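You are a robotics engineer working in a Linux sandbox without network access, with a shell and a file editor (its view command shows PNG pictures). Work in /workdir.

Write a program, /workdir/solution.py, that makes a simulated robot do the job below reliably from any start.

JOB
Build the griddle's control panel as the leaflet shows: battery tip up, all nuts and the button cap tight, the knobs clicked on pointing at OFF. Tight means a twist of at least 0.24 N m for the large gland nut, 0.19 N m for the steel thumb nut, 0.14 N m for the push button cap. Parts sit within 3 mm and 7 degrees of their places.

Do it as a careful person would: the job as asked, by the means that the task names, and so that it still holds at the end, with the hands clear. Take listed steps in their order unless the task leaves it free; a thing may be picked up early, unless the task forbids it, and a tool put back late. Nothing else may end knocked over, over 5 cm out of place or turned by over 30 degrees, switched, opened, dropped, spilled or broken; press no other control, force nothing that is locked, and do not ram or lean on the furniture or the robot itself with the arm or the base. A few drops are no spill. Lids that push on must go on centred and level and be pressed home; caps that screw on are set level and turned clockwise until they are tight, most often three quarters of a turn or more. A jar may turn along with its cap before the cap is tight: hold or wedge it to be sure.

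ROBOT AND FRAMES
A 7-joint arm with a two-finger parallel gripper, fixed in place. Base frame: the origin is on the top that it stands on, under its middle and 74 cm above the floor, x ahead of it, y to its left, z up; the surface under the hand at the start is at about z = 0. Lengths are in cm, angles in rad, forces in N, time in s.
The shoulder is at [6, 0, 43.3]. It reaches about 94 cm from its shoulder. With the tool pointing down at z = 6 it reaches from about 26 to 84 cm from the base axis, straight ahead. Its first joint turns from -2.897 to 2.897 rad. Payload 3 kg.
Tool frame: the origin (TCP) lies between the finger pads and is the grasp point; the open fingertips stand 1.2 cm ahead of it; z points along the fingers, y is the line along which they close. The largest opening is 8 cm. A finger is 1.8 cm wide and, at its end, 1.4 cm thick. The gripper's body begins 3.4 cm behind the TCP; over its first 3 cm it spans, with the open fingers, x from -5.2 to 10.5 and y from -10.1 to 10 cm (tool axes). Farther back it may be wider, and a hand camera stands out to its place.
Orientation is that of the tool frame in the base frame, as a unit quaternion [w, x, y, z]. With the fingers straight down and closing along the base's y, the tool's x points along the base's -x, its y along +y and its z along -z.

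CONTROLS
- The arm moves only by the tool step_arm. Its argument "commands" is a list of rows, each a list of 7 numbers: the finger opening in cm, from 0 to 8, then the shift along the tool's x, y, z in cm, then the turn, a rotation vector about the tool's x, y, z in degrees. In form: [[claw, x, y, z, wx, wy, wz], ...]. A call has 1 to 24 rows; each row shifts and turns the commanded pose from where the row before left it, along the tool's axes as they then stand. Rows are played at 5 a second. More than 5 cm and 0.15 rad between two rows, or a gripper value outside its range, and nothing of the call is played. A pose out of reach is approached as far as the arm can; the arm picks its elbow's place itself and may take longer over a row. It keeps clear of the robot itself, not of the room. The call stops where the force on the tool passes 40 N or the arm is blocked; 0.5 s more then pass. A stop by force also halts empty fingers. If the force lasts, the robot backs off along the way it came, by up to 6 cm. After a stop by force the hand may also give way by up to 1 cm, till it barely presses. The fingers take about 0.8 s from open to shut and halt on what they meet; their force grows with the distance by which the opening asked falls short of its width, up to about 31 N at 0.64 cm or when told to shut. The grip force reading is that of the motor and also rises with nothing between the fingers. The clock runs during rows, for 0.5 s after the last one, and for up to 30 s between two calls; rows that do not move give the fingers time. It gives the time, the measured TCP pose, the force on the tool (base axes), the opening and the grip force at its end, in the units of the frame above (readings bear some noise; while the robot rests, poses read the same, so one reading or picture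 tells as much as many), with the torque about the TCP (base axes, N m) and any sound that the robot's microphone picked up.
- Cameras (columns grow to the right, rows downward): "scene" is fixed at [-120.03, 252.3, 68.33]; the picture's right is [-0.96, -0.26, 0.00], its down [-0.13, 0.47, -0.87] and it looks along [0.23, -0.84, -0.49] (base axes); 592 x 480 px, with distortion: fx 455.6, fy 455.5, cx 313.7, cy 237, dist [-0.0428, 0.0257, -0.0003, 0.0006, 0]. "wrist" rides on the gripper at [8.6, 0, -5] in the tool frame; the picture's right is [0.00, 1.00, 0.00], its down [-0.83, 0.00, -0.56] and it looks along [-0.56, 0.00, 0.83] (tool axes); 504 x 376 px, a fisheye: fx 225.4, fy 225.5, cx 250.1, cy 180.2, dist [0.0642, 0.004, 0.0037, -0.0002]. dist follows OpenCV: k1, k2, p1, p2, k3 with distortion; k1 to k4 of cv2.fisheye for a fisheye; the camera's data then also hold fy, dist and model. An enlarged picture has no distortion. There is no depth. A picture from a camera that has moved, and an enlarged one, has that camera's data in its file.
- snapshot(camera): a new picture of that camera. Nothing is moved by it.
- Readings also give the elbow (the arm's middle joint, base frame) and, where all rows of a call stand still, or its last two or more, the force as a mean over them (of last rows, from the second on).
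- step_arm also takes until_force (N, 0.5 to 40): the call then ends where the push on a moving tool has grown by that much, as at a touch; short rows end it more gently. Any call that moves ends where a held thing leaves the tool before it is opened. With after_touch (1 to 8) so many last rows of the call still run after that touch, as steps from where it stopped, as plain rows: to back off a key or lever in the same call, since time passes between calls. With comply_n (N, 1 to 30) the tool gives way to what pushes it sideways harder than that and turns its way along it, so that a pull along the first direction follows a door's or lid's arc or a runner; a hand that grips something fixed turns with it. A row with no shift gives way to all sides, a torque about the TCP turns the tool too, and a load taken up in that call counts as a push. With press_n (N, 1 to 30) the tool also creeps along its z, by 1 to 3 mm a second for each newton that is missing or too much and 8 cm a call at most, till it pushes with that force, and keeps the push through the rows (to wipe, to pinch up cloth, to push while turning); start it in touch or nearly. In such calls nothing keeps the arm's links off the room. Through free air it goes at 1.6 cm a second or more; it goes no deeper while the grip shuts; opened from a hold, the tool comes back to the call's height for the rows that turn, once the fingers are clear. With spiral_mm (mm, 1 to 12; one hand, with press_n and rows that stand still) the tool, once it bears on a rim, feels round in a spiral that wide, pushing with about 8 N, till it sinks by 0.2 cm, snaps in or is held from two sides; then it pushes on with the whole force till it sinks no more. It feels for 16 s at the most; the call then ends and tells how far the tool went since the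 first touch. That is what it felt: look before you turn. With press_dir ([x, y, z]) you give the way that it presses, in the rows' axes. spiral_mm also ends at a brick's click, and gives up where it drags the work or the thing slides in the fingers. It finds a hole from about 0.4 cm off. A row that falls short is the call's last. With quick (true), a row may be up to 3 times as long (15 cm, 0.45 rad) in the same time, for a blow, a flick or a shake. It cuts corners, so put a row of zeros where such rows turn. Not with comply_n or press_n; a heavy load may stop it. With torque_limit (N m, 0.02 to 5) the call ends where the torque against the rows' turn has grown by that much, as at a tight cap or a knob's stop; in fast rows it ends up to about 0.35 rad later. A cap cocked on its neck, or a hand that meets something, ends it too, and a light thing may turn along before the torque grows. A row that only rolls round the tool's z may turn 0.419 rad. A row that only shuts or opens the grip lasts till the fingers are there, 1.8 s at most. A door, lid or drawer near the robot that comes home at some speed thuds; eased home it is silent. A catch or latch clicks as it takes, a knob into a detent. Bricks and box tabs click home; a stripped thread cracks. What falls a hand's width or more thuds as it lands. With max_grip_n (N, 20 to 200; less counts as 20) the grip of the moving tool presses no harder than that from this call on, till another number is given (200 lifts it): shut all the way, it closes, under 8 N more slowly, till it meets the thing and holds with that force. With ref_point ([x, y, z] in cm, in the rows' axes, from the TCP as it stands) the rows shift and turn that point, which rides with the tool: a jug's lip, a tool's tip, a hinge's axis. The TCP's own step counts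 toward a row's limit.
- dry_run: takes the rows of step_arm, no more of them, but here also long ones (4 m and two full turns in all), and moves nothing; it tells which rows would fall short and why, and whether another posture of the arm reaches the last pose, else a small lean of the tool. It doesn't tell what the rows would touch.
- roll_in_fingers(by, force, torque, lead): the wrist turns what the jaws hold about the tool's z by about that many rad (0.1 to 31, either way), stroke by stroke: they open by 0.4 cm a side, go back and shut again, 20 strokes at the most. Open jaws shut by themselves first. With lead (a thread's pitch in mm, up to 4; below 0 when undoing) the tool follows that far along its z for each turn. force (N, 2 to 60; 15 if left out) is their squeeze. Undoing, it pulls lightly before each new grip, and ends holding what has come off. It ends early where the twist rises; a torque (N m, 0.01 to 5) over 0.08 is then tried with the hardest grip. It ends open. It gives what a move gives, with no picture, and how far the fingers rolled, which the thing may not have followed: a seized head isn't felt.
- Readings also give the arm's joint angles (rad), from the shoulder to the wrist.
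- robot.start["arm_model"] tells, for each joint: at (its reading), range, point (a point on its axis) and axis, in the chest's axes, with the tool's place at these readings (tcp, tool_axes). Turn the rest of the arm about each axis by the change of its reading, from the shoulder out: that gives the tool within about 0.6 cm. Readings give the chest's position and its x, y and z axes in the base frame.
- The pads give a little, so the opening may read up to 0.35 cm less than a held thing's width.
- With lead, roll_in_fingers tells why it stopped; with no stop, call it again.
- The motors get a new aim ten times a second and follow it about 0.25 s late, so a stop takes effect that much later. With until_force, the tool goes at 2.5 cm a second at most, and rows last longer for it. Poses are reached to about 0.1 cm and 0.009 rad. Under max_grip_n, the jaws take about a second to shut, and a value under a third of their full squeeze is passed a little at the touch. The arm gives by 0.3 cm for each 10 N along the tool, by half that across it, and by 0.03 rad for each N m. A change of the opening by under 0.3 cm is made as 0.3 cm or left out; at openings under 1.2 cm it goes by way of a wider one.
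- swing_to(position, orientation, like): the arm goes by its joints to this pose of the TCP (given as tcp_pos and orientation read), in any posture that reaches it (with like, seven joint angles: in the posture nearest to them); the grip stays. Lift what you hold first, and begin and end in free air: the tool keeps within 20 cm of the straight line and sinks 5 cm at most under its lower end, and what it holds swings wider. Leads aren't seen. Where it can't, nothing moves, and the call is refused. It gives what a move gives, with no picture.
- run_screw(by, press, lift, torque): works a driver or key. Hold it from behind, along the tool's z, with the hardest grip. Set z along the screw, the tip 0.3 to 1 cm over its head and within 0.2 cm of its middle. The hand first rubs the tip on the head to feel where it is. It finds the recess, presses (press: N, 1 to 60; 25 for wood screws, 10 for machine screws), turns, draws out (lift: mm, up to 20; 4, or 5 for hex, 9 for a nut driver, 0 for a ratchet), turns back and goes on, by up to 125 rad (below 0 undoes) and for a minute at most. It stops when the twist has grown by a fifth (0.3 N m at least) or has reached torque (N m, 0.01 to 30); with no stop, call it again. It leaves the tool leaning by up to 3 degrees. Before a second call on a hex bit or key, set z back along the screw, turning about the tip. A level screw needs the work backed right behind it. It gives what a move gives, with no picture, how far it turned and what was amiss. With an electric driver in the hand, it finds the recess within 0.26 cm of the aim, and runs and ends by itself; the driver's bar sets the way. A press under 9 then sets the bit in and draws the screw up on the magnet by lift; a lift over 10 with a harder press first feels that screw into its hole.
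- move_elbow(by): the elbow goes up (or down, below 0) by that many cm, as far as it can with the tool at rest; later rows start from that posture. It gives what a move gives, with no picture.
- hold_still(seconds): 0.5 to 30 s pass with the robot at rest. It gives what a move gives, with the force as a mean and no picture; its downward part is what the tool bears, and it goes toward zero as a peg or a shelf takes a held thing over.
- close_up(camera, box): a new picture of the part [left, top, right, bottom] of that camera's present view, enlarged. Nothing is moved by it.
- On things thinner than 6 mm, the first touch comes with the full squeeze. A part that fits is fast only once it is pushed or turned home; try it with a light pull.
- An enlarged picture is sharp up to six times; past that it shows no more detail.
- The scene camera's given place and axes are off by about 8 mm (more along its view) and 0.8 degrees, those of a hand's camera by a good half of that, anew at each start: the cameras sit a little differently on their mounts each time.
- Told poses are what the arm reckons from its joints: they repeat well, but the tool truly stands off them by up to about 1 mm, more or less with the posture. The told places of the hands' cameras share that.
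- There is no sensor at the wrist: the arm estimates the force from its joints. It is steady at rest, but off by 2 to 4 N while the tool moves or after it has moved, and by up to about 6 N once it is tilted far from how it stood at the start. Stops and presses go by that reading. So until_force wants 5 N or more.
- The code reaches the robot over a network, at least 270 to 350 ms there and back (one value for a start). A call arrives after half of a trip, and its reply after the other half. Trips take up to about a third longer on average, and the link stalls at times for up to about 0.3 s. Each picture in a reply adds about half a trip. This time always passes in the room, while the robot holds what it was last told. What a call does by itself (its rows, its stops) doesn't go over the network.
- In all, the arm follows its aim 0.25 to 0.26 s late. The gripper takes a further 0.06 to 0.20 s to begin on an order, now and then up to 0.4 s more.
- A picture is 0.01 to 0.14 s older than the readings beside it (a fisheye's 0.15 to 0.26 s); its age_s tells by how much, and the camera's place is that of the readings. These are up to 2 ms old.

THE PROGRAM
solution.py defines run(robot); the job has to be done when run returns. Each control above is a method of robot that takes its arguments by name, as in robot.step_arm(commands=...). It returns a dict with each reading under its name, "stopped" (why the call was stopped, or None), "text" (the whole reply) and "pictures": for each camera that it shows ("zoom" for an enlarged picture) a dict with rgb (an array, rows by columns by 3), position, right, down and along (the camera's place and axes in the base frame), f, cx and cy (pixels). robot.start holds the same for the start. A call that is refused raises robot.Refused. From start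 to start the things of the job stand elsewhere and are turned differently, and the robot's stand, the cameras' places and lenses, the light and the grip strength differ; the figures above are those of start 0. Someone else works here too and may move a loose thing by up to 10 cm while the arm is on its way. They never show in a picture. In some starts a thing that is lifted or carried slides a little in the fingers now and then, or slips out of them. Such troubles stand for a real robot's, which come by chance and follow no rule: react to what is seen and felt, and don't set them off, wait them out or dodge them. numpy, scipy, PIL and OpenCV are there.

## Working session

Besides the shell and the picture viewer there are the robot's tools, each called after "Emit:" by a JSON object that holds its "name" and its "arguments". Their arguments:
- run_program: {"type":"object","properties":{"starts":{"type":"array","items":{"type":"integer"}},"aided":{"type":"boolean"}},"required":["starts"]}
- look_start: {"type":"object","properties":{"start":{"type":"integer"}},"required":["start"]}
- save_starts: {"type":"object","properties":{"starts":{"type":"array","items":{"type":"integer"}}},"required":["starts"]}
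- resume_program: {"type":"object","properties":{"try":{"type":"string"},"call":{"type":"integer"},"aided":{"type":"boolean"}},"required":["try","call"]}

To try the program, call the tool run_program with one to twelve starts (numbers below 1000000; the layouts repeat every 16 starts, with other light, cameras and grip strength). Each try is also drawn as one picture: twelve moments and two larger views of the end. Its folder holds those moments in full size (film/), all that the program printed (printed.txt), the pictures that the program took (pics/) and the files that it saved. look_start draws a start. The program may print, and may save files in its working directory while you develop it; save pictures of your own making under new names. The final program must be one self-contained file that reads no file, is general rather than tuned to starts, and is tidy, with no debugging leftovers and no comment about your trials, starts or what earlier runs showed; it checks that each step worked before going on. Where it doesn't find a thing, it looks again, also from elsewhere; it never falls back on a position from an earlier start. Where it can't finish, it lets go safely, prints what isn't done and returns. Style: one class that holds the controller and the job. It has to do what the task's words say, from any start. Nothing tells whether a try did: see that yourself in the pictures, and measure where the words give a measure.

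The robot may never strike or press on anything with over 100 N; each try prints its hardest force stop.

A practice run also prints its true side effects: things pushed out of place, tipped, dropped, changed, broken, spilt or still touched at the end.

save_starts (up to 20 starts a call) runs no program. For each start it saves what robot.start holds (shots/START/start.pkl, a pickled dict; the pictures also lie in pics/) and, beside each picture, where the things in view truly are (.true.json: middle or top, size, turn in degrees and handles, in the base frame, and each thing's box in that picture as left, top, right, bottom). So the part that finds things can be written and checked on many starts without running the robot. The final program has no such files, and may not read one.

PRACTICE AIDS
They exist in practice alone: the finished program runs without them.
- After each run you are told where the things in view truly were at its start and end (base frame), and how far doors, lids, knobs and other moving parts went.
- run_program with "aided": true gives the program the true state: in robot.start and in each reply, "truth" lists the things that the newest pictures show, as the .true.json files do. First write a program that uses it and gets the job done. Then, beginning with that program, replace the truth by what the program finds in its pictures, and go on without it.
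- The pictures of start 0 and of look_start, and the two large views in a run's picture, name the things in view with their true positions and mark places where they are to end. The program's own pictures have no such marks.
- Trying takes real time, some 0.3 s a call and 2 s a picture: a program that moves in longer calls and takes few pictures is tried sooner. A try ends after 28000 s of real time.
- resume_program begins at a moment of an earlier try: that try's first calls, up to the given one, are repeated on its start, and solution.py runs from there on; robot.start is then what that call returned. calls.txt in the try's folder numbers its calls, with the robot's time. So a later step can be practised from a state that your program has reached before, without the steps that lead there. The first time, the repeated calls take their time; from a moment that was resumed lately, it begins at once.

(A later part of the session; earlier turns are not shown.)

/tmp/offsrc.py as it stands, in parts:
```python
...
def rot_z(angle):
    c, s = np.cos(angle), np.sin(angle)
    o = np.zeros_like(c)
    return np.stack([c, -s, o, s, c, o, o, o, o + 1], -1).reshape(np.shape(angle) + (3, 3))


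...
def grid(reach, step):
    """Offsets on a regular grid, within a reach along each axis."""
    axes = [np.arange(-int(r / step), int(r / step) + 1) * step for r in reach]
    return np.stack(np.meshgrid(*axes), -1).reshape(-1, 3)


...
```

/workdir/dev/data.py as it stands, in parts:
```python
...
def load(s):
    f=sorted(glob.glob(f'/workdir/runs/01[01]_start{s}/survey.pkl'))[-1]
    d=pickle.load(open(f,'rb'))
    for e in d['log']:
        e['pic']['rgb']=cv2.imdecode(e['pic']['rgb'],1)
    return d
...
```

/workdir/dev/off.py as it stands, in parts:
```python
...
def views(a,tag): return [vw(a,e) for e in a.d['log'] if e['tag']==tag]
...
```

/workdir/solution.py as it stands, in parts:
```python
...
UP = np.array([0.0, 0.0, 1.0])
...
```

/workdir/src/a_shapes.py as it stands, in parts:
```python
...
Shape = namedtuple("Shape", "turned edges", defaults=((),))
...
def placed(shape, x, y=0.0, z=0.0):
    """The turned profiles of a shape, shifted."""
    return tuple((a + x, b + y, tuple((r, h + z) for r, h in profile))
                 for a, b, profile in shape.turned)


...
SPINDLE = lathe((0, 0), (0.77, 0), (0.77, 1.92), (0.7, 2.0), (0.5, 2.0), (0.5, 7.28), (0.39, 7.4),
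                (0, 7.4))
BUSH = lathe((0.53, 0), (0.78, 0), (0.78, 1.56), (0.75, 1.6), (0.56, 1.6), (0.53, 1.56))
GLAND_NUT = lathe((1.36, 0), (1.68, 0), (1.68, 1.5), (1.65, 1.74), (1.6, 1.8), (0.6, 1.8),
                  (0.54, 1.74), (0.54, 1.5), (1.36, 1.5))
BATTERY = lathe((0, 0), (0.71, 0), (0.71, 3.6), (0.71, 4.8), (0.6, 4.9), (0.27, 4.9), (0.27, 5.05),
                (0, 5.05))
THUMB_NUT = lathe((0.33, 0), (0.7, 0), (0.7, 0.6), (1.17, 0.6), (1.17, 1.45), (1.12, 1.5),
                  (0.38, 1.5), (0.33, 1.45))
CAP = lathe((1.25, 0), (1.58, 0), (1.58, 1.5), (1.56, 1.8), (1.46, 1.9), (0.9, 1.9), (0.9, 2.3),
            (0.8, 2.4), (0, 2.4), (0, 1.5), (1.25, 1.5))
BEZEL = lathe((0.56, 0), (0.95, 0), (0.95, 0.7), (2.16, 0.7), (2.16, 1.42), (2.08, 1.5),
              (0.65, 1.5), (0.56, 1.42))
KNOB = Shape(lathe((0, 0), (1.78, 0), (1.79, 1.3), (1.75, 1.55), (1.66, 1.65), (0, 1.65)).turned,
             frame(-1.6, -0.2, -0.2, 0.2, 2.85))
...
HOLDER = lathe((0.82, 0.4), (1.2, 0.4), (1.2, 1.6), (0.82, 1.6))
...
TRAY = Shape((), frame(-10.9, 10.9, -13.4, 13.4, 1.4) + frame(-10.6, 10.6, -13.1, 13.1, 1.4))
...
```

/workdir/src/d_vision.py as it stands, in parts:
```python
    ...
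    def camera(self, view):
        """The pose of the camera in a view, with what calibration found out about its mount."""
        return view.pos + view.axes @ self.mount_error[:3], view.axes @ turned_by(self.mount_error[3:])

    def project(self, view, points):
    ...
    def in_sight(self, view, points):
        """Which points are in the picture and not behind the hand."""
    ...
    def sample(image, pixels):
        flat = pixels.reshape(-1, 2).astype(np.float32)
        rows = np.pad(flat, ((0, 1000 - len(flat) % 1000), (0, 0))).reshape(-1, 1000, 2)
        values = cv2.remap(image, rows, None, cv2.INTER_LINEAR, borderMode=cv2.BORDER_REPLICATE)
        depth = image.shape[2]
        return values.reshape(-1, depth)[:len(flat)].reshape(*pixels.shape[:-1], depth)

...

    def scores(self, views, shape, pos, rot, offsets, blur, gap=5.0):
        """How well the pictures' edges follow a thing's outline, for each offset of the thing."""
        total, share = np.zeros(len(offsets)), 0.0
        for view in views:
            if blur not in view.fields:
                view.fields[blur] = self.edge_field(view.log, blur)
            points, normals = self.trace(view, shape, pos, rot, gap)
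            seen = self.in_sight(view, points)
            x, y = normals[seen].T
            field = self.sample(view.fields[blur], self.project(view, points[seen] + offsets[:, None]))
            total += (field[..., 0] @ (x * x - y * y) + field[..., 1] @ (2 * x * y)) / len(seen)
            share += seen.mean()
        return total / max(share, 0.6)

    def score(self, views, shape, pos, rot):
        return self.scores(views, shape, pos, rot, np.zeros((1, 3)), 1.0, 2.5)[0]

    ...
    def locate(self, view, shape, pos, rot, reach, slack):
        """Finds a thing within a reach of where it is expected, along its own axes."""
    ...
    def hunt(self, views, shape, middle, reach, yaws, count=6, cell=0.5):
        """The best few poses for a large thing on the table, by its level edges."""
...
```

```bash
cd /workdir; cat >> src/d_vision.py <<'EOF'

    def spot(self, view, shape, middle, reach, count):
        """The best few places for a small upright thing round a point."""
        pixel = np.linalg.norm(self.camera(view)[0] - middle) / view.focal[0]
        offsets, marks, places = grid((3.0, 3.0, 0), 1.7 * pixel), [], []
        for cell in middle * FLAT + grid((reach + 2.9, reach + 2.9, 0), 6.0):
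            if self.in_sight(view, cell + grid((3, 3, 0), 3.0)).any():
                marks.append(self.scores([view], shape, cell + 0.3 * UP, LEVEL, offsets, 1.0, masked=False))
                places.append(cell + offsets)
        found = []
        if marks:
            marks, places = np.concatenate(marks), np.vstack(places)
            for _ in range(count):
                place = places[marks.argmax()]
                marks[np.linalg.norm(places - place, axis=1) < 1.3] = -1.0
                found.append(self.locate(view, shape, self.on_floor(place), LEVEL, (0.4, 0.4, 0), STANDING))
        return found

    def on_floor(self, place):
        """The point on the table, or on a tray's floor, under a place."""
        inside = any(np.all(np.abs((place - tray.pos) @ tray.rot)[:2] < (10.75, 13.25))
                     for tray in self.trays)
        return place * FLAT + (0.4 if inside else 0.0) * UP
EOF
python3 - <<'EOF'
s=open('/workdir/src/d_vision.py').read()
s=s.replace("offsets, blur, gap=5.0):","offsets, blur, gap=5.0, masked=True):").replace("""            seen = self.in_sight(view, points)
            x, y = normals[seen].T""","""            seen = self.in_sight(view, points) | (not masked)
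            x, y = normals[seen].T""")
open('/workdir/src/d_vision.py','w').write(s)
EOF
echo 'STANDING = (0.5, 0.5, 0, 0, 0, 0)' >> src/a_shapes.py
cat > t.py <<'EOF'
from dev.off import *
SH={'brass valve spindle':SPINDLE,'red igniter battery':BATTERY,'white seal bush':BUSH,'large gland nut':GLAND_NUT,'steel thumb nut':THUMB_NUT,'push button cap':CAP,'chrome bezel':BEZEL,'burner knob':Shape(KNOB.turned)}
out=[]
for s in range(int(sys.argv[1]),int(sys.argv[2])):
    a=mk(s); W=views(a,'wide'); a.trays=a.hunt(W,TRAY,np.array([40,0,0.]),65,np.radians(np.arange(0,180,4)),2)
    for tag in('valve','knob'):
        v=views(a,tag)[0]; k=int(np.argmin([np.linalg.norm(t.pos-v.pos) for t in a.trays])); old=a.trays[k]
        a.trays[k]=tr=a.locate(v,TRAY,old.pos,old.rot,(1,1,0),(1,1,0,0,0,0.05))
        hs=[a.score([v],Shape(sum((placed(HOLDER,x,y) for x in(-6,0,6)),())),tr.pos,tr.rot) for y in(8.5,-8.5)]
        print(s,tag,tr.pos-old.pos,'%.2f'%tr.score,np.array(hs))
        for n,sh in SH.items():
            t0=time.time(); F=a.spot(v,sh,tr.pos,18,5); dt=time.time()-t0
            for f in F:
                dd=[(np.linalg.norm(f.pos[:2]-t['centre'][:2]),t['name']) for t in a.d['truth'] if t['centre'][2]>0]; d,nm=min(dd)
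                out.append((s,tag,n,f.score,d,nm,f.pos,dt))
pickle.dump(out,open(sys.argv[3],'wb'))
EOF
export OMP_NUM_THREADS=1 OPENBLAS_NUM_THREADS=1; time (python3 t.py 0 7 /tmp/a.pkl > o1.txt 2>&1 & python3 t.py 7 14 /tmp/b.pkl >o2.txt 2>&1; wait); cat o1.txt o2.txt
cat > t2.py <<'EOF'
import pickle,numpy as np
np.set_printoptions(precision=2,suppress=True,linewidth=200)
o=pickle.load(open('/tmp/a.pkl','rb'))+pickle.load(open('/tmp/b.pkl','rb'))
for n in dict.fromkeys(x[2] for x in o):
    T=[x for x in o if x[2]==n and x[5]==n and x[4]<0.6]; F=sorted([x for x in o if x[2]==n and not(x[5]==n and x[4]<0.6)],key=lambda x:-x[3])
    print(n,len(T),'true',np.sort([x[3] for x in T])[:5],'err',max(x[4] for x in T).round(2),'t %.1f'%T[0][7])
    print('    on parts',[(round(float(x[3]),2),x[5][-8:]) for x in F if x[4]<1.5][:4],' elsewhere',[(round(float(x[3]),2),x[0],x[1]) for x in F if x[4]>=1.5][:4])
EOF
python3 t2.py
```

```text
0 valve [-0.08  0.09  0.  ] 0.85 [0.01 0.33]
0 knob [ 0.18 -0.18 -0.  ] 0.86 [ 0.2  -0.01]
1 valve [-0.16  0.85 -0.  ] 0.85 [-0.08  0.32]
1 knob [ 0.25 -0.05 -0.  ] 0.85 [0.15 0.01]
2 valve [ 0.14 -0.16  0.  ] 0.84 [-0.02  0.45]
2 knob [-0.07 -0.03  0.  ] 0.84 [ 0.26 -0.03]
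3 valve [0.17 0.29 0.  ] 0.85 [-0.05  0.44]
3 knob [ 0.12 -0.23 -0.  ] 0.83 [0.07 0.02]
4 valve [ 0.22 -0.01 -0.  ] 0.87 [0.   0.47]
4 knob [-0.07  0.03 -0.  ] 0.86 [0.14 0.01]
5 valve [ 0.12 -0.09  0.  ] 0.88 [-0.01  0.47]
5 knob [-0.12 -0.21  0.  ] 0.81 [0.02 0.05]
6 valve [ 0.22 -0.16  0.  ] 0.87 [-0.   0.5]
6 knob [-0.09 -0.17 -0.  ] 0.85 [0.02 0.18]
7 valve [ 0.08  0.1  -0.  ] 0.83 [-0.05  0.44]
7 knob [ 0.2  -0.24 -0.  ] 0.84 [ 0.13 -0.02]
8 valve [-0.03  0.31  0.  ] 0.84 [0.03 0.33]
8 knob [ 0.02 -0.05 -0.  ] 0.88 [0.19 0.01]
9 valve [0.23 0.04 0.  ] 0.85 [-0.02  0.32]
9 knob [-0.45  0.26 -0.  ] 0.82 [ 0.14 -0.07]
10 valve [-0.04  0.11  0.  ] 0.81 [0.   0.44]
10 knob [ 0.18 -0.25  0.  ] 0.87 [0.08 0.02]
11 valve [ 0.29  0.09 -0.  ] 0.84 [-0.05  0.49]
11 knob [ 0.14 -0.03 -0.  ] 0.86 [0.28 0.06]
12 valve [0.06 0.02 0.  ] 0.89 [-0.04  0.48]
12 knob [-0.01 -0.21 -0.  ] 0.85 [0.12 0.05]
13 valve [ 0.19  0.19 -0.  ] 0.91 [0.04 0.36]
13 knob [ 0.3  -0.14 -0.  ] 0.89 [0.07 0.03]
brass valve spindle 27 true [0.46 0.47 0.47 0.48 0.49] err 0.31 t 1.0
    on parts [(0.8, 'me bezel'), (0.73, 'eal bush'), (0.59, 'me bezel'), (0.53, 'eal bush')]  elsewhere [(0.58, 13, 'knob'), (0.55, 9, 'knob'), (0.54, 1, 'knob'), (0.53, 9, 'valve')]
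red igniter battery 14 true [0.44 0.47 0.5  0.51 0.51] err 0.31 t 0.7
    on parts [(0.82, 'eal bush'), (0.76, 'eal bush'), (0.75, 'eal bush'), (0.7, 'eal bush')]  elsewhere [(0.62, 5, 'knob'), (0.58, 6, 'valve'), (0.56, 7, 'valve'), (0.56, 3, 'knob')]
white seal bush 28 true [0.65 0.69 0.76 0.82 0.82] err 0.29 t 0.5
    on parts [(0.87, 'me bezel'), (0.83, 'me bezel'), (0.76, 'me bezel'), (0.76, 'me bezel')]  elsewhere [(0.83, 2, 'valve'), (0.82, 7, 'valve'), (0.81, 10, 'valve'), (0.8, 12, 'valve')]
large gland nut 28 true [0.82 0.85 0.86 0.86 0.87] err 0.3 t 0.9
    on parts [(0.76, 'tton cap'), (0.68, 'tton cap'), (0.68, 'tton cap'), (0.67, 'tton cap')]  elsewhere [(0.58, 12, 'valve'), (0.57, 2, 'valve'), (0.57, 6, 'valve'), (0.57, 11, 'valve')]
steel thumb nut 28 true [0.87 0.88 0.89 0.9  0.9 ] err 0.28 t 0.4
    on parts [(0.7, 'tton cap'), (0.63, 'tton cap'), (0.63, 'tton cap'), (0.63, 'tton cap')]  elsewhere [(0.72, 3, 'valve'), (0.71, 6, 'valve'), (0.7, 12, 'valve'), (0.69, 2, 'valve')]
push button cap 14 true [0.74 0.78 0.79 0.8  0.81] err 0.31 t 0.8
    on parts [(0.7, 'land nut'), (0.67, 'land nut'), (0.67, 'land nut'), (0.67, 'land nut')]  elsewhere [(0.66, 12, 'valve'), (0.63, 6, 'valve'), (0.62, 11, 'valve'), (0.61, 5, 'valve')]
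chrome bezel 28 true [0.72 0.75 0.79 0.8  0.8 ] err 0.22 t 0.9
    on parts [(0.64, 'land nut'), (0.64, 'ner knob'), (0.62, 'land nut'), (0.61, 'ner knob')]  elsewhere [(0.41, 6, 'knob'), (0.39, 9, 'valve'), (0.34, 2, 'valve'), (0.32, 1, 'valve')]
burner knob 28 true [0.57 0.65 0.65 0.66 0.67] err 0.33 t 0.6
    on parts [(0.92, 'land nut'), (0.91, 'land nut'), (0.9, 'land nut'), (0.9, 'land nut')]  elsewhere [(0.49, 2, 'valve'), (0.47, 11, 'valve'), (0.47, 12, 'valve'), (0.47, 2, 'knob')]
real	1m24.969s
user	2m44.689s
sys	0m3.542s
```

```bash
cd /workdir; cat > t2.py <<'EOF'
from dev.off import *
o=pickle.load(open('/tmp/a.pkl','rb'))+pickle.load(open('/tmp/b.pkl','rb'))
P={'brass valve spindle':[(0.25,7.3),(0.2,5.5),(0.2,3.5)],'red igniter battery':[(0.35,4.9),(0.3,2.0)],'white seal bush':[(0.66,1.6),(0.2,1.6),(1.1,1.6)],'large gland nut':[(1.1,1.8),(0.2,1.8)],'steel thumb nut':[(0.75,1.5),(0.1,1.5)],'push button cap':[(0.5,2.4),(1.25,1.9)],'chrome bezel':[(1.4,1.5),(0.2,1.5)],'burner knob':[(1.2,1.65)]}
S={}
for s in range(14):
    a=mk(s)
    for tag in('valve','knob'):
        v=views(a,tag)[0]; ref=np.median(v.log[150:350,150:350].reshape(-1,3),0)
        for x in o:
            if x[0]==s and x[1]==tag:
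                f=[]
                for r,z in P[x[2]]:
                    c=np.median(a.sample(v.log,a.project(v,x[6]+rot_z(np.linspace(0,6.28,16))@(r,0,z))),0)-ref
                    f.append([c[1],c[0]-c[1],c[2]-c[1]])
                S.setdefault((x[2],x[5]==x[2] and x[4]<0.6),[]).append((np.ravel(f),x))
for n in P:
    T=np.array([f for f,x in S[n,True]]); print(n,'(lum, r-g, b-g) per patch'); print('   min',T.min(0)); print('   max',T.max(0))
    lo,hi=T.min(0)-0.12,T.max(0)+0.12; thr=min(x[3] for f,x in S[n,True])-0.1
    for f,x in S[n,False]:
        if x[3]>thr and np.all((f>lo)&(f<hi)): print('      F',f,x[:2],'%.2f %.1f'%x[3:5],x[5])
EOF
python3 t2.py
```

```text
brass valve spindle (lum, r-g, b-g) per patch
   min [-0.66 -0.05 -0.75 -0.56  0.09 -0.54 -0.6   0.11 -0.56]
   max [ 0.44  0.21 -0.38 -0.32  0.21 -0.41 -0.35  0.19 -0.42]
red igniter battery (lum, r-g, b-g) per patch
   min [-0.51 -0.18  0.22 -0.63 -0.18  0.04]
   max [ 0.25 -0.09  0.32  0.11  0.31  0.33]
      F [-0.54 -0.11  0.21 -0.42 -0.02  0.05] (0, 'valve') 0.44 1.3 white seal bush
      F [-0.28 -0.15  0.28 -0.38 -0.16  0.27] (0, 'knob') 0.40 0.4 chrome bezel
      F [-0.15 -0.09  0.23 -0.43 -0.02  0.09] (1, 'knob') 0.55 0.1 chrome bezel
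      F [ 0.26 -0.2   0.34 -0.2  -0.18  0.3 ] (1, 'knob') 0.48 12.5 steel thumb nut
      F [-0.04 -0.14  0.28 -0.   -0.14  0.28] (1, 'knob') 0.39 1.4 chrome bezel
      F [-0.29 -0.14  0.2  -0.39 -0.03  0.05] (2, 'valve') 0.59 1.4 white seal bush
      F [-0.51 -0.1   0.17 -0.19 -0.02  0.03] (2, 'valve') 0.48 1.2 white seal bush
      F [ 0.24 -0.2   0.33 -0.16 -0.09  0.16] (2, 'knob') 0.36 0.2 chrome bezel
      F [ 0.18 -0.21  0.34 -0.33 -0.18  0.29] (2, 'knob') 0.48 12.0 steel thumb nut
      F [-0.34 -0.09  0.13 -0.27 -0.1   0.18] (3, 'valve') 0.65 0.6 white seal bush
      F [-0.23 -0.07  0.11 -0.54  0.01  0.01] (3, 'knob') 0.39 0.4 chrome bezel
      F [-0.51 -0.12  0.2  -0.7   0.1  -0.07] (4, 'valve') 0.41 1.5 white seal bush
      F [ 0.06 -0.11  0.24  0.18 -0.12  0.23] (4, 'knob') 0.45 0.4 chrome bezel
      F [-0.25 -0.19  0.33 -0.26 -0.2   0.3 ] (5, 'knob') 0.62 10.5 steel thumb nut
      F [ 0.12 -0.21  0.35 -0.27 -0.16  0.29] (6, 'knob') 0.41 10.6 steel thumb nut
      F [-0.41 -0.13  0.21  0.03 -0.12  0.23] (7, 'valve') 0.59 0.5 white seal bush
      F [ 0.11 -0.21  0.35 -0.42 -0.15  0.28] (7, 'knob') 0.47 8.1 chrome bezel
      F [-0.47 -0.19  0.25 -0.14 -0.03  0.01] (8, 'valve') 0.52 1.6 white seal bush
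      F [ 0.29 -0.2   0.33 -0.34 -0.18  0.29] (8, 'knob') 0.52 10.8 steel thumb nut
      F [-0.36 -0.16  0.31 -0.32 -0.18  0.31] (8, 'knob') 0.37 1.1 burner knob
      F [-0.52 -0.11  0.16 -0.18 -0.07  0.14] (9, 'valve') 0.54 0.7 white seal bush
      F [ 0.27 -0.19  0.32 -0.19 -0.19  0.29] (9, 'knob') 0.46 12.8 gas manifold
      F [-0.19 -0.15  0.2   0.05 -0.16  0.27] (10, 'valve') 0.44 1.6 white seal bush
      F [-0.14 -0.22  0.32 -0.19 -0.2   0.34] (10, 'valve') 0.43 10.6 white seal bush
      F [ 0.26 -0.22  0.33 -0.39 -0.19  0.26] (10, 'knob') 0.50 9.1 steel thumb nut
      F [-0.51 -0.19  0.3  -0.55 -0.16  0.32] (10, 'knob') 0.41 1.2 burner knob
      F [-0.62 -0.12  0.25 -0.16 -0.05  0.17] (11, 'valve') 0.52 1.6 white seal bush
      F [ 0.34 -0.18  0.31 -0.32 -0.16  0.27] (11, 'knob') 0.50 10.5 steel thumb nut
      F [ 0.02 -0.11  0.24 -0.06 -0.1   0.21] (11, 'knob') 0.39 0.1 chrome bezel
      F [-0.59 -0.15  0.21 -0.23 -0.04  0.1 ] (12, 'valve') 0.45 1.2 white seal bush
      F [ 0.02 -0.13  0.26 -0.13 -0.08  0.21] (13, 'knob') 0.48 0.4 chrome bezel
      F [-0.62 -0.06  0.11 -0.75 -0.03  0.09] (13, 'knob') 0.37 0.2 chrome bezel
white seal bush (lum, r-g, b-g) per patch
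   min [ 0.39 -0.25  0.26 -1.51 -0.21  0.01 -0.54 -0.2  -0.01]
   max [ 0.7  -0.16  0.34 -0.52  0.06  0.27  0.34  0.02  0.34]
large gland nut (lum, r-g, b-g) per patch
   min [-0.21 -0.28 -0.57 -2.34 -0.08 -0.38]
   max [ 0.6   0.08  0.11 -0.91  0.72  0.27]
steel thumb nut (lum, r-g, b-g) per patch
   min [ 0.31 -0.31  0.27 -1.24 -0.12 -0.15]
   max [ 0.88 -0.16  0.43 -0.63  0.11  0.26]
push button cap (lum, r-g, b-g) per patch
   min [-0.98  0.72  0.15 -1.37 -0.19  0.28]
   max [-0.56  0.8   0.22 -0.53 -0.12  0.33]
chrome bezel (lum, r-g, b-g) per patch
   min [-0.32 -0.39  0.2  -2.01 -0.24  0.01]
   max [ 1.08 -0.09  0.46 -0.08  0.02  0.38]
burner knob (lum, r-g, b-g) per patch
   min [-1.26 -0.23  0.23]
   max [-0.35 -0.11  0.35]
      F [-0.59 -0.14  0.29] (0, 'knob') 0.80 0.2 push button cap
      F [-0.92 -0.14  0.28] (1, 'knob') 0.76 0.4 push button cap
      F [-0.88 -0.1   0.28] (2, 'knob') 0.80 0.2 push button cap
      F [-0.65 -0.13  0.3 ] (3, 'knob') 0.71 0.4 push button cap
      F [-0.75 -0.1   0.27] (4, 'knob') 0.76 0.3 push button cap
      F [-0.67 -0.11  0.23] (5, 'knob') 0.72 0.6 push button cap
      F [-0.7  -0.16  0.3 ] (6, 'knob') 0.65 0.3 push button cap
      F [-0.72 -0.07  0.32] (7, 'knob') 0.82 0.2 push button cap
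      F [-1.34 -0.11  0.23] (8, 'knob') 0.80 0.2 push button cap
      F [-0.66 -0.12  0.3 ] (9, 'knob') 0.81 0.2 push button cap
      F [-0.75 -0.13  0.25] (10, 'knob') 0.79 0.4 push button cap
      F [-0.73 -0.08  0.27] (11, 'knob') 0.76 0.2 push button cap
      F [-0.67 -0.09  0.23] (12, 'knob') 0.78 0.4 push button cap
      F [-0.79 -0.07  0.31] (13, 'knob') 0.87 0.2 push button cap
```

```bash
cd /workdir; cat runs/004_start1/printed.txt | head -30 | cut -c1-300; cat dev/base.py | head -60; ls runs/011_start5 runs/011_start5/film | head -40
```

```text
[38, 49, 4] [35.46590503 49.         14.97410802]
[38, 49, 7] [42.39756024 49.         15.50969806]
[38, 49, 4] [37.99690013 45.10728518 16.44180988]
[38, 55, 3] [34.78659449 55.         14.70795895]
[29.1, 46.9, 1] [30.27489974 48.10972207 10.42919298]
[21.9, 47.3, 1.3] [23.07489974 48.50972207 10.72919298]
[21.9, 47.3, 1.3] [25.54039217 51.04828815  9.32816155]
[21.77311442 38.79642389  4.        ] [26.71061194 39.79730419 16.02377762]
[22.88446276 32.49365427  4.        ] [27.82196028 33.49453457 16.02377762]
[24.36047227 24.12278837  4.        ] [29.29796979 25.12366867 16.02377762]
[25.48918542 17.72153798  4.        ] [30.42668295 18.72241827 16.02377762]
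[26.42688558 12.40357611  4.        ] [31.36438311 13.40445641 16.02377762]
[21.77311442 38.79642389  4.        ] [20.90951927 36.57512623 18.6755272 ]
[22.88446276 32.49365427  4.        ] [22.02086761 30.27235661 18.6755272 ]
[24.36047227 24.12278837  4.        ] [23.49687712 21.90149071 18.6755272 ]
[25.48918542 17.72153798  4.        ] [24.62559027 15.50024032 18.6755272 ]
[26.42688558 12.40357611  4.        ] [25.56329043 10.18227845 18.6755272 ]
[37.7, -0.5, 1.8] [39.38636203 -0.5        11.22919298]
[37.7, -0.5, 1.8] [37.6625147  -0.71733542 11.37626531]
[30.9, -1.4, 1.2] [34.42603852 -1.4        10.10620848]
[30.9, -1.4, 1.2] [30.8625147  -1.61733542 10.77626531]
[20.7, 1.5, 1.2] [20.98662614  3.16182501 10.62919298]
[22.5, -13.8, 1.6] [ 25.86855326 -12.75798437  10.50620848]
[22.5, -13.8, 1.6] [ 22.42008403 -13.594444    11.17626531]
import numpy as np, cv2, json, pickle, time
from scipy.spatial.transform import Rotation as Rot

def quat2R(q): return Rot.from_quat([q[1],q[2],q[3],q[0]]).as_matrix()
def R2quat(R):
    q=Rot.from_matrix(R).as_quat(); return [q[3],q[0],q[1],q[2]]
DOWN=np.diag([-1.,1,-1])
def Rz(a): return Rot.from_rotvec([0,0,a]).as_matrix()
def down(yaw,pitch=0): return Rz(yaw)@Rot.from_rotvec([0,-pitch,0]).as_matrix()@DOWN

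class Arm:
    def __init__(s,robot):
        s.r=robot; s.last=robot.start; s.claw=8.0
        s.p=np.array(s.last['tcp_pos'],float); s.R=quat2R(s.last['orientation'])
    def upd(s,o):
        s.last=o; s.p=np.array(o['tcp_pos'],float); s.R=quat2R(o['orientation']); return o
    def rows(s,p,R,step=4.5,ang=0.13):
        p=np.array(p,float); rv=Rot.from_matrix(s.R.T@R).as_rotvec()
        n=int(max(1,np.ceil(np.linalg.norm(p-s.p)/step),np.ceil(np.linalg.norm(rv)/ang)))
        out=[]; Rc=s.R.copy(); dR=Rot.from_rotvec(rv/n).as_matrix()
        for i in range(n):
            out.append([s.claw]+list(Rc.T@(p-s.p)/n)+list(np.degrees(rv/n))); Rc=Rc@dR
        return [[float(v) for v in r] for r in out]
    def go(s,p,R,step=4.5,**k):
        rows=s.rows(p,R,step)
        for i in range(0,len(rows),24):
            o=s.upd(s.r.step_arm(commands=rows[i:i+24],**k))
            if o['stopped']: print('stopped',o['stopped']); break
        return o

CAM_P=np.array([8.6,0,-5.0])
_al=np.array([-0.562,0,0.8271]); _al/=np.linalg.norm(_al)
CAM_R=np.array([[0,1,0],np.cross(_al,[0,1,0]),_al]).T
FK=(225.4,225.5,250.1,180.2,[0.0642,0.004,0.0037,-0.0002])
def fish(v):
    v=np.atleast_2d(v); r=np.hypot(v[:,0],v[:,1])+1e-12; th=np.arctan2(r,v[:,2]); k=FK[4]
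    d=th*(1+k[0]*th**2+k[1]*th**4+k[2]*th**6+k[3]*th**8)
    return np.c_[FK[2]+FK[0]*d*v[:,0]/r,FK[3]+FK[1]*d*v[:,1]/r]
def zoom(a,P,half):
    c=(a.R@CAM_R).T@(np.array(P,float)-a.p-a.R@CAM_P)
    u=c[:2]/c[2]; h=half/c[2]
    uv=fish(np.array([[u[0]-h,u[1],1],[u[0]+h,u[1],1],[u[0],u[1]-h,1],[u[0],u[1]+h,1]]))
    box=[int(max(0,uv[0,0])),int(max(0,uv[2,1])),int(min(504,uv[1,0]+1)),int(min(376,uv[3,1]+1))]
    return a.r.close_up(camera='wrist',box=box)
def view_pose(P,dist,yaw,pitch=0,off=0):
    R=down(yaw,pitch); al=R@CAM_R@np.array([0,-np.sin(off),np.cos(off)])
    return np.array(P,float)-dist*al-R@CAM_P,R

SH=np.array([6,0,43.3])
LIM=np.array([[-2.86234, 2.86234], [-1.72788, 1.72788], [-2.86234, 2.86234], [0.10472, 3.03687], [-2.86234, 2.86234], [-0.57596, 3.12414], [-3.64774, 2.07694]])
def rz(a):
    a=np.asarray(a,float); c,s,o=np.cos(a),np.sin(a),np.zeros_like(a)
    return np.stack([c,-s,o,s,c,o,o,o,o+1],-1).reshape(a.shape+(3,3))
def ry(a):
    a=np.asarray(a,float); c,s,o=np.cos(a),np.sin(a),np.zeros_like(a)
    return np.stack([c,o,s,o,o+1,o,-s,o,c],-1).reshape(a.shape+(3,3))
def fk(q):
    q=np.asarray(q,float)
    R3=rz(q[...,0])@ry(q[...,1])@rz(q[...,2]); R4=R3@ry(q[...,3]); R6=R4@rz(q[...,4])@ry(q[...,5])
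    E=SH+R3@np.array([8.25,0,31.6]); W=E+R4@np.array([-8.25,0,38.4])
runs/011_start5:
calls.txt
film
film.png
pics
printed.txt
solution.py
survey.pkl

runs/011_start5/film:
00_0s.png
01_11s.png
02_17s.png
03_31s.png
04_47s.png
05_59s.png
06_64s.png
07_77s.png
08_90s.png
09_107s.png
10_113s.png
11_124s.png
```

```bash
cd /workdir; ls -la . src dev runs | head -100; cat src/a_head.py src/a_shapes.py
```

```text
.:
total 11064
drwxr-xr-x  8 agent agent    4096 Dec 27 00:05 .
drwxr-xr-x 22 root  root     4096 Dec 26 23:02 ..
drwxr-xr-x  2 agent agent    4096 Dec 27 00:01 dev
-rw-r--r--  1 agent agent     648 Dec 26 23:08 lay.py
-rw-r--r--  1 agent agent 4026624 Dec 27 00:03 m.png
-rw-r--r--  1 agent agent 3925680 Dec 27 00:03 m2.png
-rw-r--r--  1 agent agent 3294067 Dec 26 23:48 m3.png
-rw-r--r--  1 agent agent     632 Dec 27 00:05 o1.txt
-rw-r--r--  1 agent agent     637 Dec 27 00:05 o2.txt
drwxr-xr-x  2 agent agent    4096 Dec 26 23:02 pics
drwxr-xr-x 25 agent agent    4096 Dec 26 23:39 runs
drwxr-xr-x 18 agent agent    4096 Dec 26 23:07 shots
-rw-r--r--  1 agent agent   18620 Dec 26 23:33 solution.py
drwxr-xr-x  2 agent agent    4096 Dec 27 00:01 src
drwxr-xr-x  3 agent agent    4096 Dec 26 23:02 start0
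-rw-r--r--  1 agent agent    1169 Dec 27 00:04 t.py
-rw-r--r--  1 agent agent    1304 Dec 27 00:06 t2.py

dev:
total 64
drwxr-xr-x 2 agent agent 4096 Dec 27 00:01 .
drwxr-xr-x 8 agent agent 4096 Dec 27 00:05 ..
-rw-r--r-- 1 agent agent 5535 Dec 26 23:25 base.py
-rw-r--r-- 1 agent agent 1466 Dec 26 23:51 cal0.pkl
-rw-r--r-- 1 agent agent 1466 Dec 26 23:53 cal1.pkl
-rw-r--r-- 1 agent agent  893 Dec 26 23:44 data.py
-rw-r--r-- 1 agent agent  837 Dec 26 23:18 kin.py
-rw-r--r-- 1 agent agent 1008 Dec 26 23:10 mont.py
-rw-r--r-- 1 agent agent 1385 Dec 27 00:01 off.py
-rw-r--r-- 1 agent agent  272 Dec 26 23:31 stub.py
-rw-r--r-- 1 agent agent 4266 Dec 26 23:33 survey_main.py
-rw-r--r-- 1 agent agent 2509 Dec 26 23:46 vis0.py
-rw-r--r-- 1 agent agent 4456 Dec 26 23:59 vis1.py

runs:
total 100
drwxr-xr-x 25 agent agent 4096 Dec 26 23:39 .
drwxr-xr-x  8 agent agent 4096 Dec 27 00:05 ..
drwxr-xr-x  3 agent agent 4096 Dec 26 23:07 002_start1
drwxr-xr-x  4 agent agent 4096 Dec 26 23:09 003_start1
drwxr-xr-x  4 agent agent 4096 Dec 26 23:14 004_start1
drwxr-xr-x  4 agent agent 4096 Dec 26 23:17 005_start1
drwxr-xr-x  4 agent agent 4096 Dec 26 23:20 006_start1
drwxr-xr-x  4 agent agent 4096 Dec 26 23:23 007_start1
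drwxr-xr-x  4 agent agent 4096 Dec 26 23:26 008_start3
drwxr-xr-x  4 agent agent 4096 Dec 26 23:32 009_start0
drwxr-xr-x  4 agent agent 4096 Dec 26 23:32 009_start6
drwxr-xr-x  4 agent agent 4096 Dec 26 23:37 010_start1
drwxr-xr-x  4 agent agent 4096 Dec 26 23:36 010_start6
drwxr-xr-x  4 agent agent 4096 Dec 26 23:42 011_start0
drwxr-xr-x  4 agent agent 4096 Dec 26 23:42 011_start10
drwxr-xr-x  4 agent agent 4096 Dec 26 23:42 011_start11
drwxr-xr-x  4 agent agent 4096 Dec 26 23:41 011_start12
drwxr-xr-x  4 agent agent 4096 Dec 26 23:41 011_start13
drwxr-xr-x  4 agent agent 4096 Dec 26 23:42 011_start2
drwxr-xr-x  4 agent agent 4096 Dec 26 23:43 011_start3
drwxr-xr-x  4 agent agent 4096 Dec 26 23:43 011_start4
drwxr-xr-x  4 agent agent 4096 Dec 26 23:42 011_start5
drwxr-xr-x  4 agent agent 4096 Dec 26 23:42 011_start7
drwxr-xr-x  4 agent agent 4096 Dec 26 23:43 011_start8
drwxr-xr-x  4 agent agent 4096 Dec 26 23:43 011_start9

src:
total 44
drwxr-xr-x 2 agent agent  4096 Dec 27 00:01 .
drwxr-xr-x 8 agent agent  4096 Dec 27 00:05 ..
-rw-r--r-- 1 agent agent  2951 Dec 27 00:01 a_head.py
-rw-r--r-- 1 agent agent  3255 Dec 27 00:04 a_shapes.py
-rw-r--r-- 1 agent agent 11691 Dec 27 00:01 c_motion.py
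-rw-r--r-- 1 agent agent 13586 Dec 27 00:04 d_vision.py
"""Builds the griddle's control panel with one arm and its wrist camera.

Lengths are in cm, angles in rad, forces in N and torques in N m. A pose is a pair of
position and rotation matrix in the base frame.
"""
from collections import namedtuple
from functools import lru_cache

import cv2
import numpy as np
from scipy.optimize import least_squares
from scipy.spatial.transform import Rotation

UP = np.array([0.0, 0.0, 1.0])
FLAT = np.array([1.0, 1.0, 0.0])
LEVEL = np.eye(3)

# The arm, with all joints at zero: shoulder, then the steps to elbow, wrist and TCP.
SHOULDER = np.array([6.0, 0.0, 43.3])
UPPER_ARM = np.array([8.25, 0.0, 31.6])
FOREARM = np.array([-8.25, 0.0, 38.4])
WRIST_TO_TCP = np.array([-8.8, 0.0, 20.7])
FINGER_TIP = 1.2

# A solid is an upright box with rounded sides (a cylinder where it is all rounding).
Solid = namedtuple("Solid", "centre half radius axes", defaults=(0.0, LEVEL))
STAND = (
    Solid((-5.0, 4.35, 8.35), (19.9, 17.7, 2.0)),
    Solid((0.0, 0.0, 3.0), (0.0, 0.0, 4.0), 13.0),
    Solid((6.0, 0.0, 30.0), (0.0, 0.0, 20.0), 10.2),
)
TABLE = Solid((0.0, 0.0, -50.0), (200.0, 200.0, 50.0))
CLUTTER_TOP = 9.6


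def rot_z(angle):
    c, s = np.cos(angle), np.sin(angle)
    o = np.zeros_like(c)
    return np.stack([c, -s, o, s, c, o, o, o, o + 1], -1).reshape(np.shape(angle) + (3, 3))


def rot_y(angle):
    c, s = np.cos(angle), np.sin(angle)
    o = np.zeros_like(c)
    return np.stack([c, o, s, o, o + 1, o, -s, o, c], -1).reshape(np.shape(angle) + (3, 3))


def tool_down(yaw, lean=0.0):
    """Tool axes with the fingers down, the camera looking towards yaw; lean lowers it."""
    return rot_z(yaw) @ rot_y(np.pi - lean)


def unit(v):
    return v / (np.linalg.norm(v, axis=-1, keepdims=True) + 1e-12)


def wrap(angle):
    return (angle + np.pi) % (2 * np.pi) - np.pi


def box_points(low, high, step):
    """Points on the surface of a box."""
    axes = [np.linspace(a, b, int(np.ceil((b - a) / step)) + 1) for a, b in zip(low, high)]
    grid = np.stack(np.meshgrid(*axes), -1).reshape(-1, 3)
    return grid[np.any(np.isclose(grid, low) | np.isclose(grid, high), axis=1)]


def distance_to(solid, points):
    """Signed distance of points from a solid."""
    d = np.abs((points - solid.centre) @ solid.axes) - solid.half
    side = np.hypot(np.maximum(d[..., 0], 0), np.maximum(d[..., 1], 0)) - solid.radius
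    side = side + np.minimum(np.maximum(d[..., 0], d[..., 1]), 0)
    return (np.hypot(np.maximum(side, 0), np.maximum(d[..., 2], 0))
            + np.minimum(np.maximum(side, d[..., 2]), 0))



def grid(reach, step):
    """Offsets on a regular grid, within a reach along each axis."""
    axes = [np.arange(-int(r / step), int(r / step) + 1) * step for r in reach]
    return np.stack(np.meshgrid(*axes), -1).reshape(-1, 3)


def heading(vector):
    return np.arctan2(vector[1], vector[0])


def turned_by(rotation_vector):
    return Rotation.from_rotvec(rotation_vector).as_matrix()


# A shape is what the camera looks for: turned profiles at (x, y), and straight edges.
# A profile lists (radius, height) corners and runs round the material.
Shape = namedtuple("Shape", "turned edges", defaults=((),))


def lathe(*profile):
    return Shape(((0.0, 0.0, profile),))


def placed(shape, x, y=0.0, z=0.0):
    """The turned profiles of a shape, shifted."""
    return tuple((a + x, b + y, tuple((r, h + z) for r, h in profile))
                 for a, b, profile in shape.turned)


def frame(x0, x1, y0, y1, z0, z1=None):
    """The edges of a rectangle that rises from z0 at y0 to z1 at y1."""
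    z1 = z0 if z1 is None else z1
    corners = ((x0, y0, z0), (x1, y0, z0), (x1, y1, z1), (x0, y1, z1))
    return tuple(zip(corners, corners[1:] + corners[:1]))


SPINDLE = lathe((0, 0), (0.77, 0), (0.77, 1.92), (0.7, 2.0), (0.5, 2.0), (0.5, 7.28), (0.39, 7.4),
                (0, 7.4))
BUSH = lathe((0.53, 0), (0.78, 0), (0.78, 1.56), (0.75, 1.6), (0.56, 1.6), (0.53, 1.56))
GLAND_NUT = lathe((1.36, 0), (1.68, 0), (1.68, 1.5), (1.65, 1.74), (1.6, 1.8), (0.6, 1.8),
                  (0.54, 1.74), (0.54, 1.5), (1.36, 1.5))
BATTERY = lathe((0, 0), (0.71, 0), (0.71, 3.6), (0.71, 4.8), (0.6, 4.9), (0.27, 4.9), (0.27, 5.05),
                (0, 5.05))
THUMB_NUT = lathe((0.33, 0), (0.7, 0), (0.7, 0.6), (1.17, 0.6), (1.17, 1.45), (1.12, 1.5),
                  (0.38, 1.5), (0.33, 1.45))
CAP = lathe((1.25, 0), (1.58, 0), (1.58, 1.5), (1.56, 1.8), (1.46, 1.9), (0.9, 1.9), (0.9, 2.3),
            (0.8, 2.4), (0, 2.4), (0, 1.5), (1.25, 1.5))
BEZEL = lathe((0.56, 0), (0.95, 0), (0.95, 0.7), (2.16, 0.7), (2.16, 1.42), (2.08, 1.5),
              (0.65, 1.5), (0.56, 1.42))
KNOB = Shape(lathe((0, 0), (1.78, 0), (1.79, 1.3), (1.75, 1.55), (1.66, 1.65), (0, 1.65)).turned,
             frame(-1.6, -0.2, -0.2, 0.2, 2.85))

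VALVE = lathe((0, 1.2), (1.5, 1.2), (1.5, 1.75), (1.27, 1.8), (1.32, 3.6), (1.32, 4.48), (1.2, 4.6),
              (0.93, 4.6), (0.83, 4.5), (0.83, 1.4), (0, 1.4))
TUBE = lathe((0, 1.2), (1.5, 1.2), (1.5, 3.15), (1.2, 3.2), (1.2, 7.5), (1.1, 7.6), (0.86, 7.6),
             (0.76, 7.5), (0.76, 3.0), (0, 3.0))
POST = lathe((0, 1.2), (0.8, 1.2), (0.8, 6.35), (0.75, 6.4), (0.3, 6.4), (0.3, 7.85), (0.18, 8.0),
             (0, 8.0))
HOLDER = lathe((0.82, 0.4), (1.2, 0.4), (1.2, 1.6), (0.82, 1.6))

# Places along the manifold's x axis, which points away from the igniter.
IGNITER, VALVES, POSTS = -7.8, (0.0, 7.2), (-13.5, 13.5)
MANIFOLD = Shape(
    placed(TUBE, IGNITER) + placed(VALVE, VALVES[0]) + placed(VALVE, VALVES[1])
    + placed(POST, POSTS[0]) + placed(POST, POSTS[1]),
    frame(-15.7, 15.7, -5.4, 5.8, 1.2) + frame(-3.95, 13.1, 3.55, 5.25, 2.4))
FASCIA = Shape(
    tuple((x, 0.0, ((r, 1.4),)) for x, r in (
        (IGNITER, 1.28), (VALVES[0], 1.08), (VALVES[1], 1.08), (POSTS[0], 0.38), (POSTS[1], 0.38))),
    frame(-15.15, 15.15, -2.8, 2.8, 1.4))
TRAY = Shape((), frame(-10.9, 10.9, -13.4, 13.4, 1.4) + frame(-10.6, 10.6, -13.1, 13.1, 1.4))
LEAFLET = Shape((), frame(-21.0, 21.0, 0.0, 15.3, 0.0, 26.5))

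View = namedtuple("View", "rgb log pos axes focal centre dist tool_pos tool_rot width fields")
Sighting = namedtuple("Sighting", "pos rot score")
FAINT_EDGE = 0.04
STANDING = (0.5, 0.5, 0, 0, 0, 0)
```

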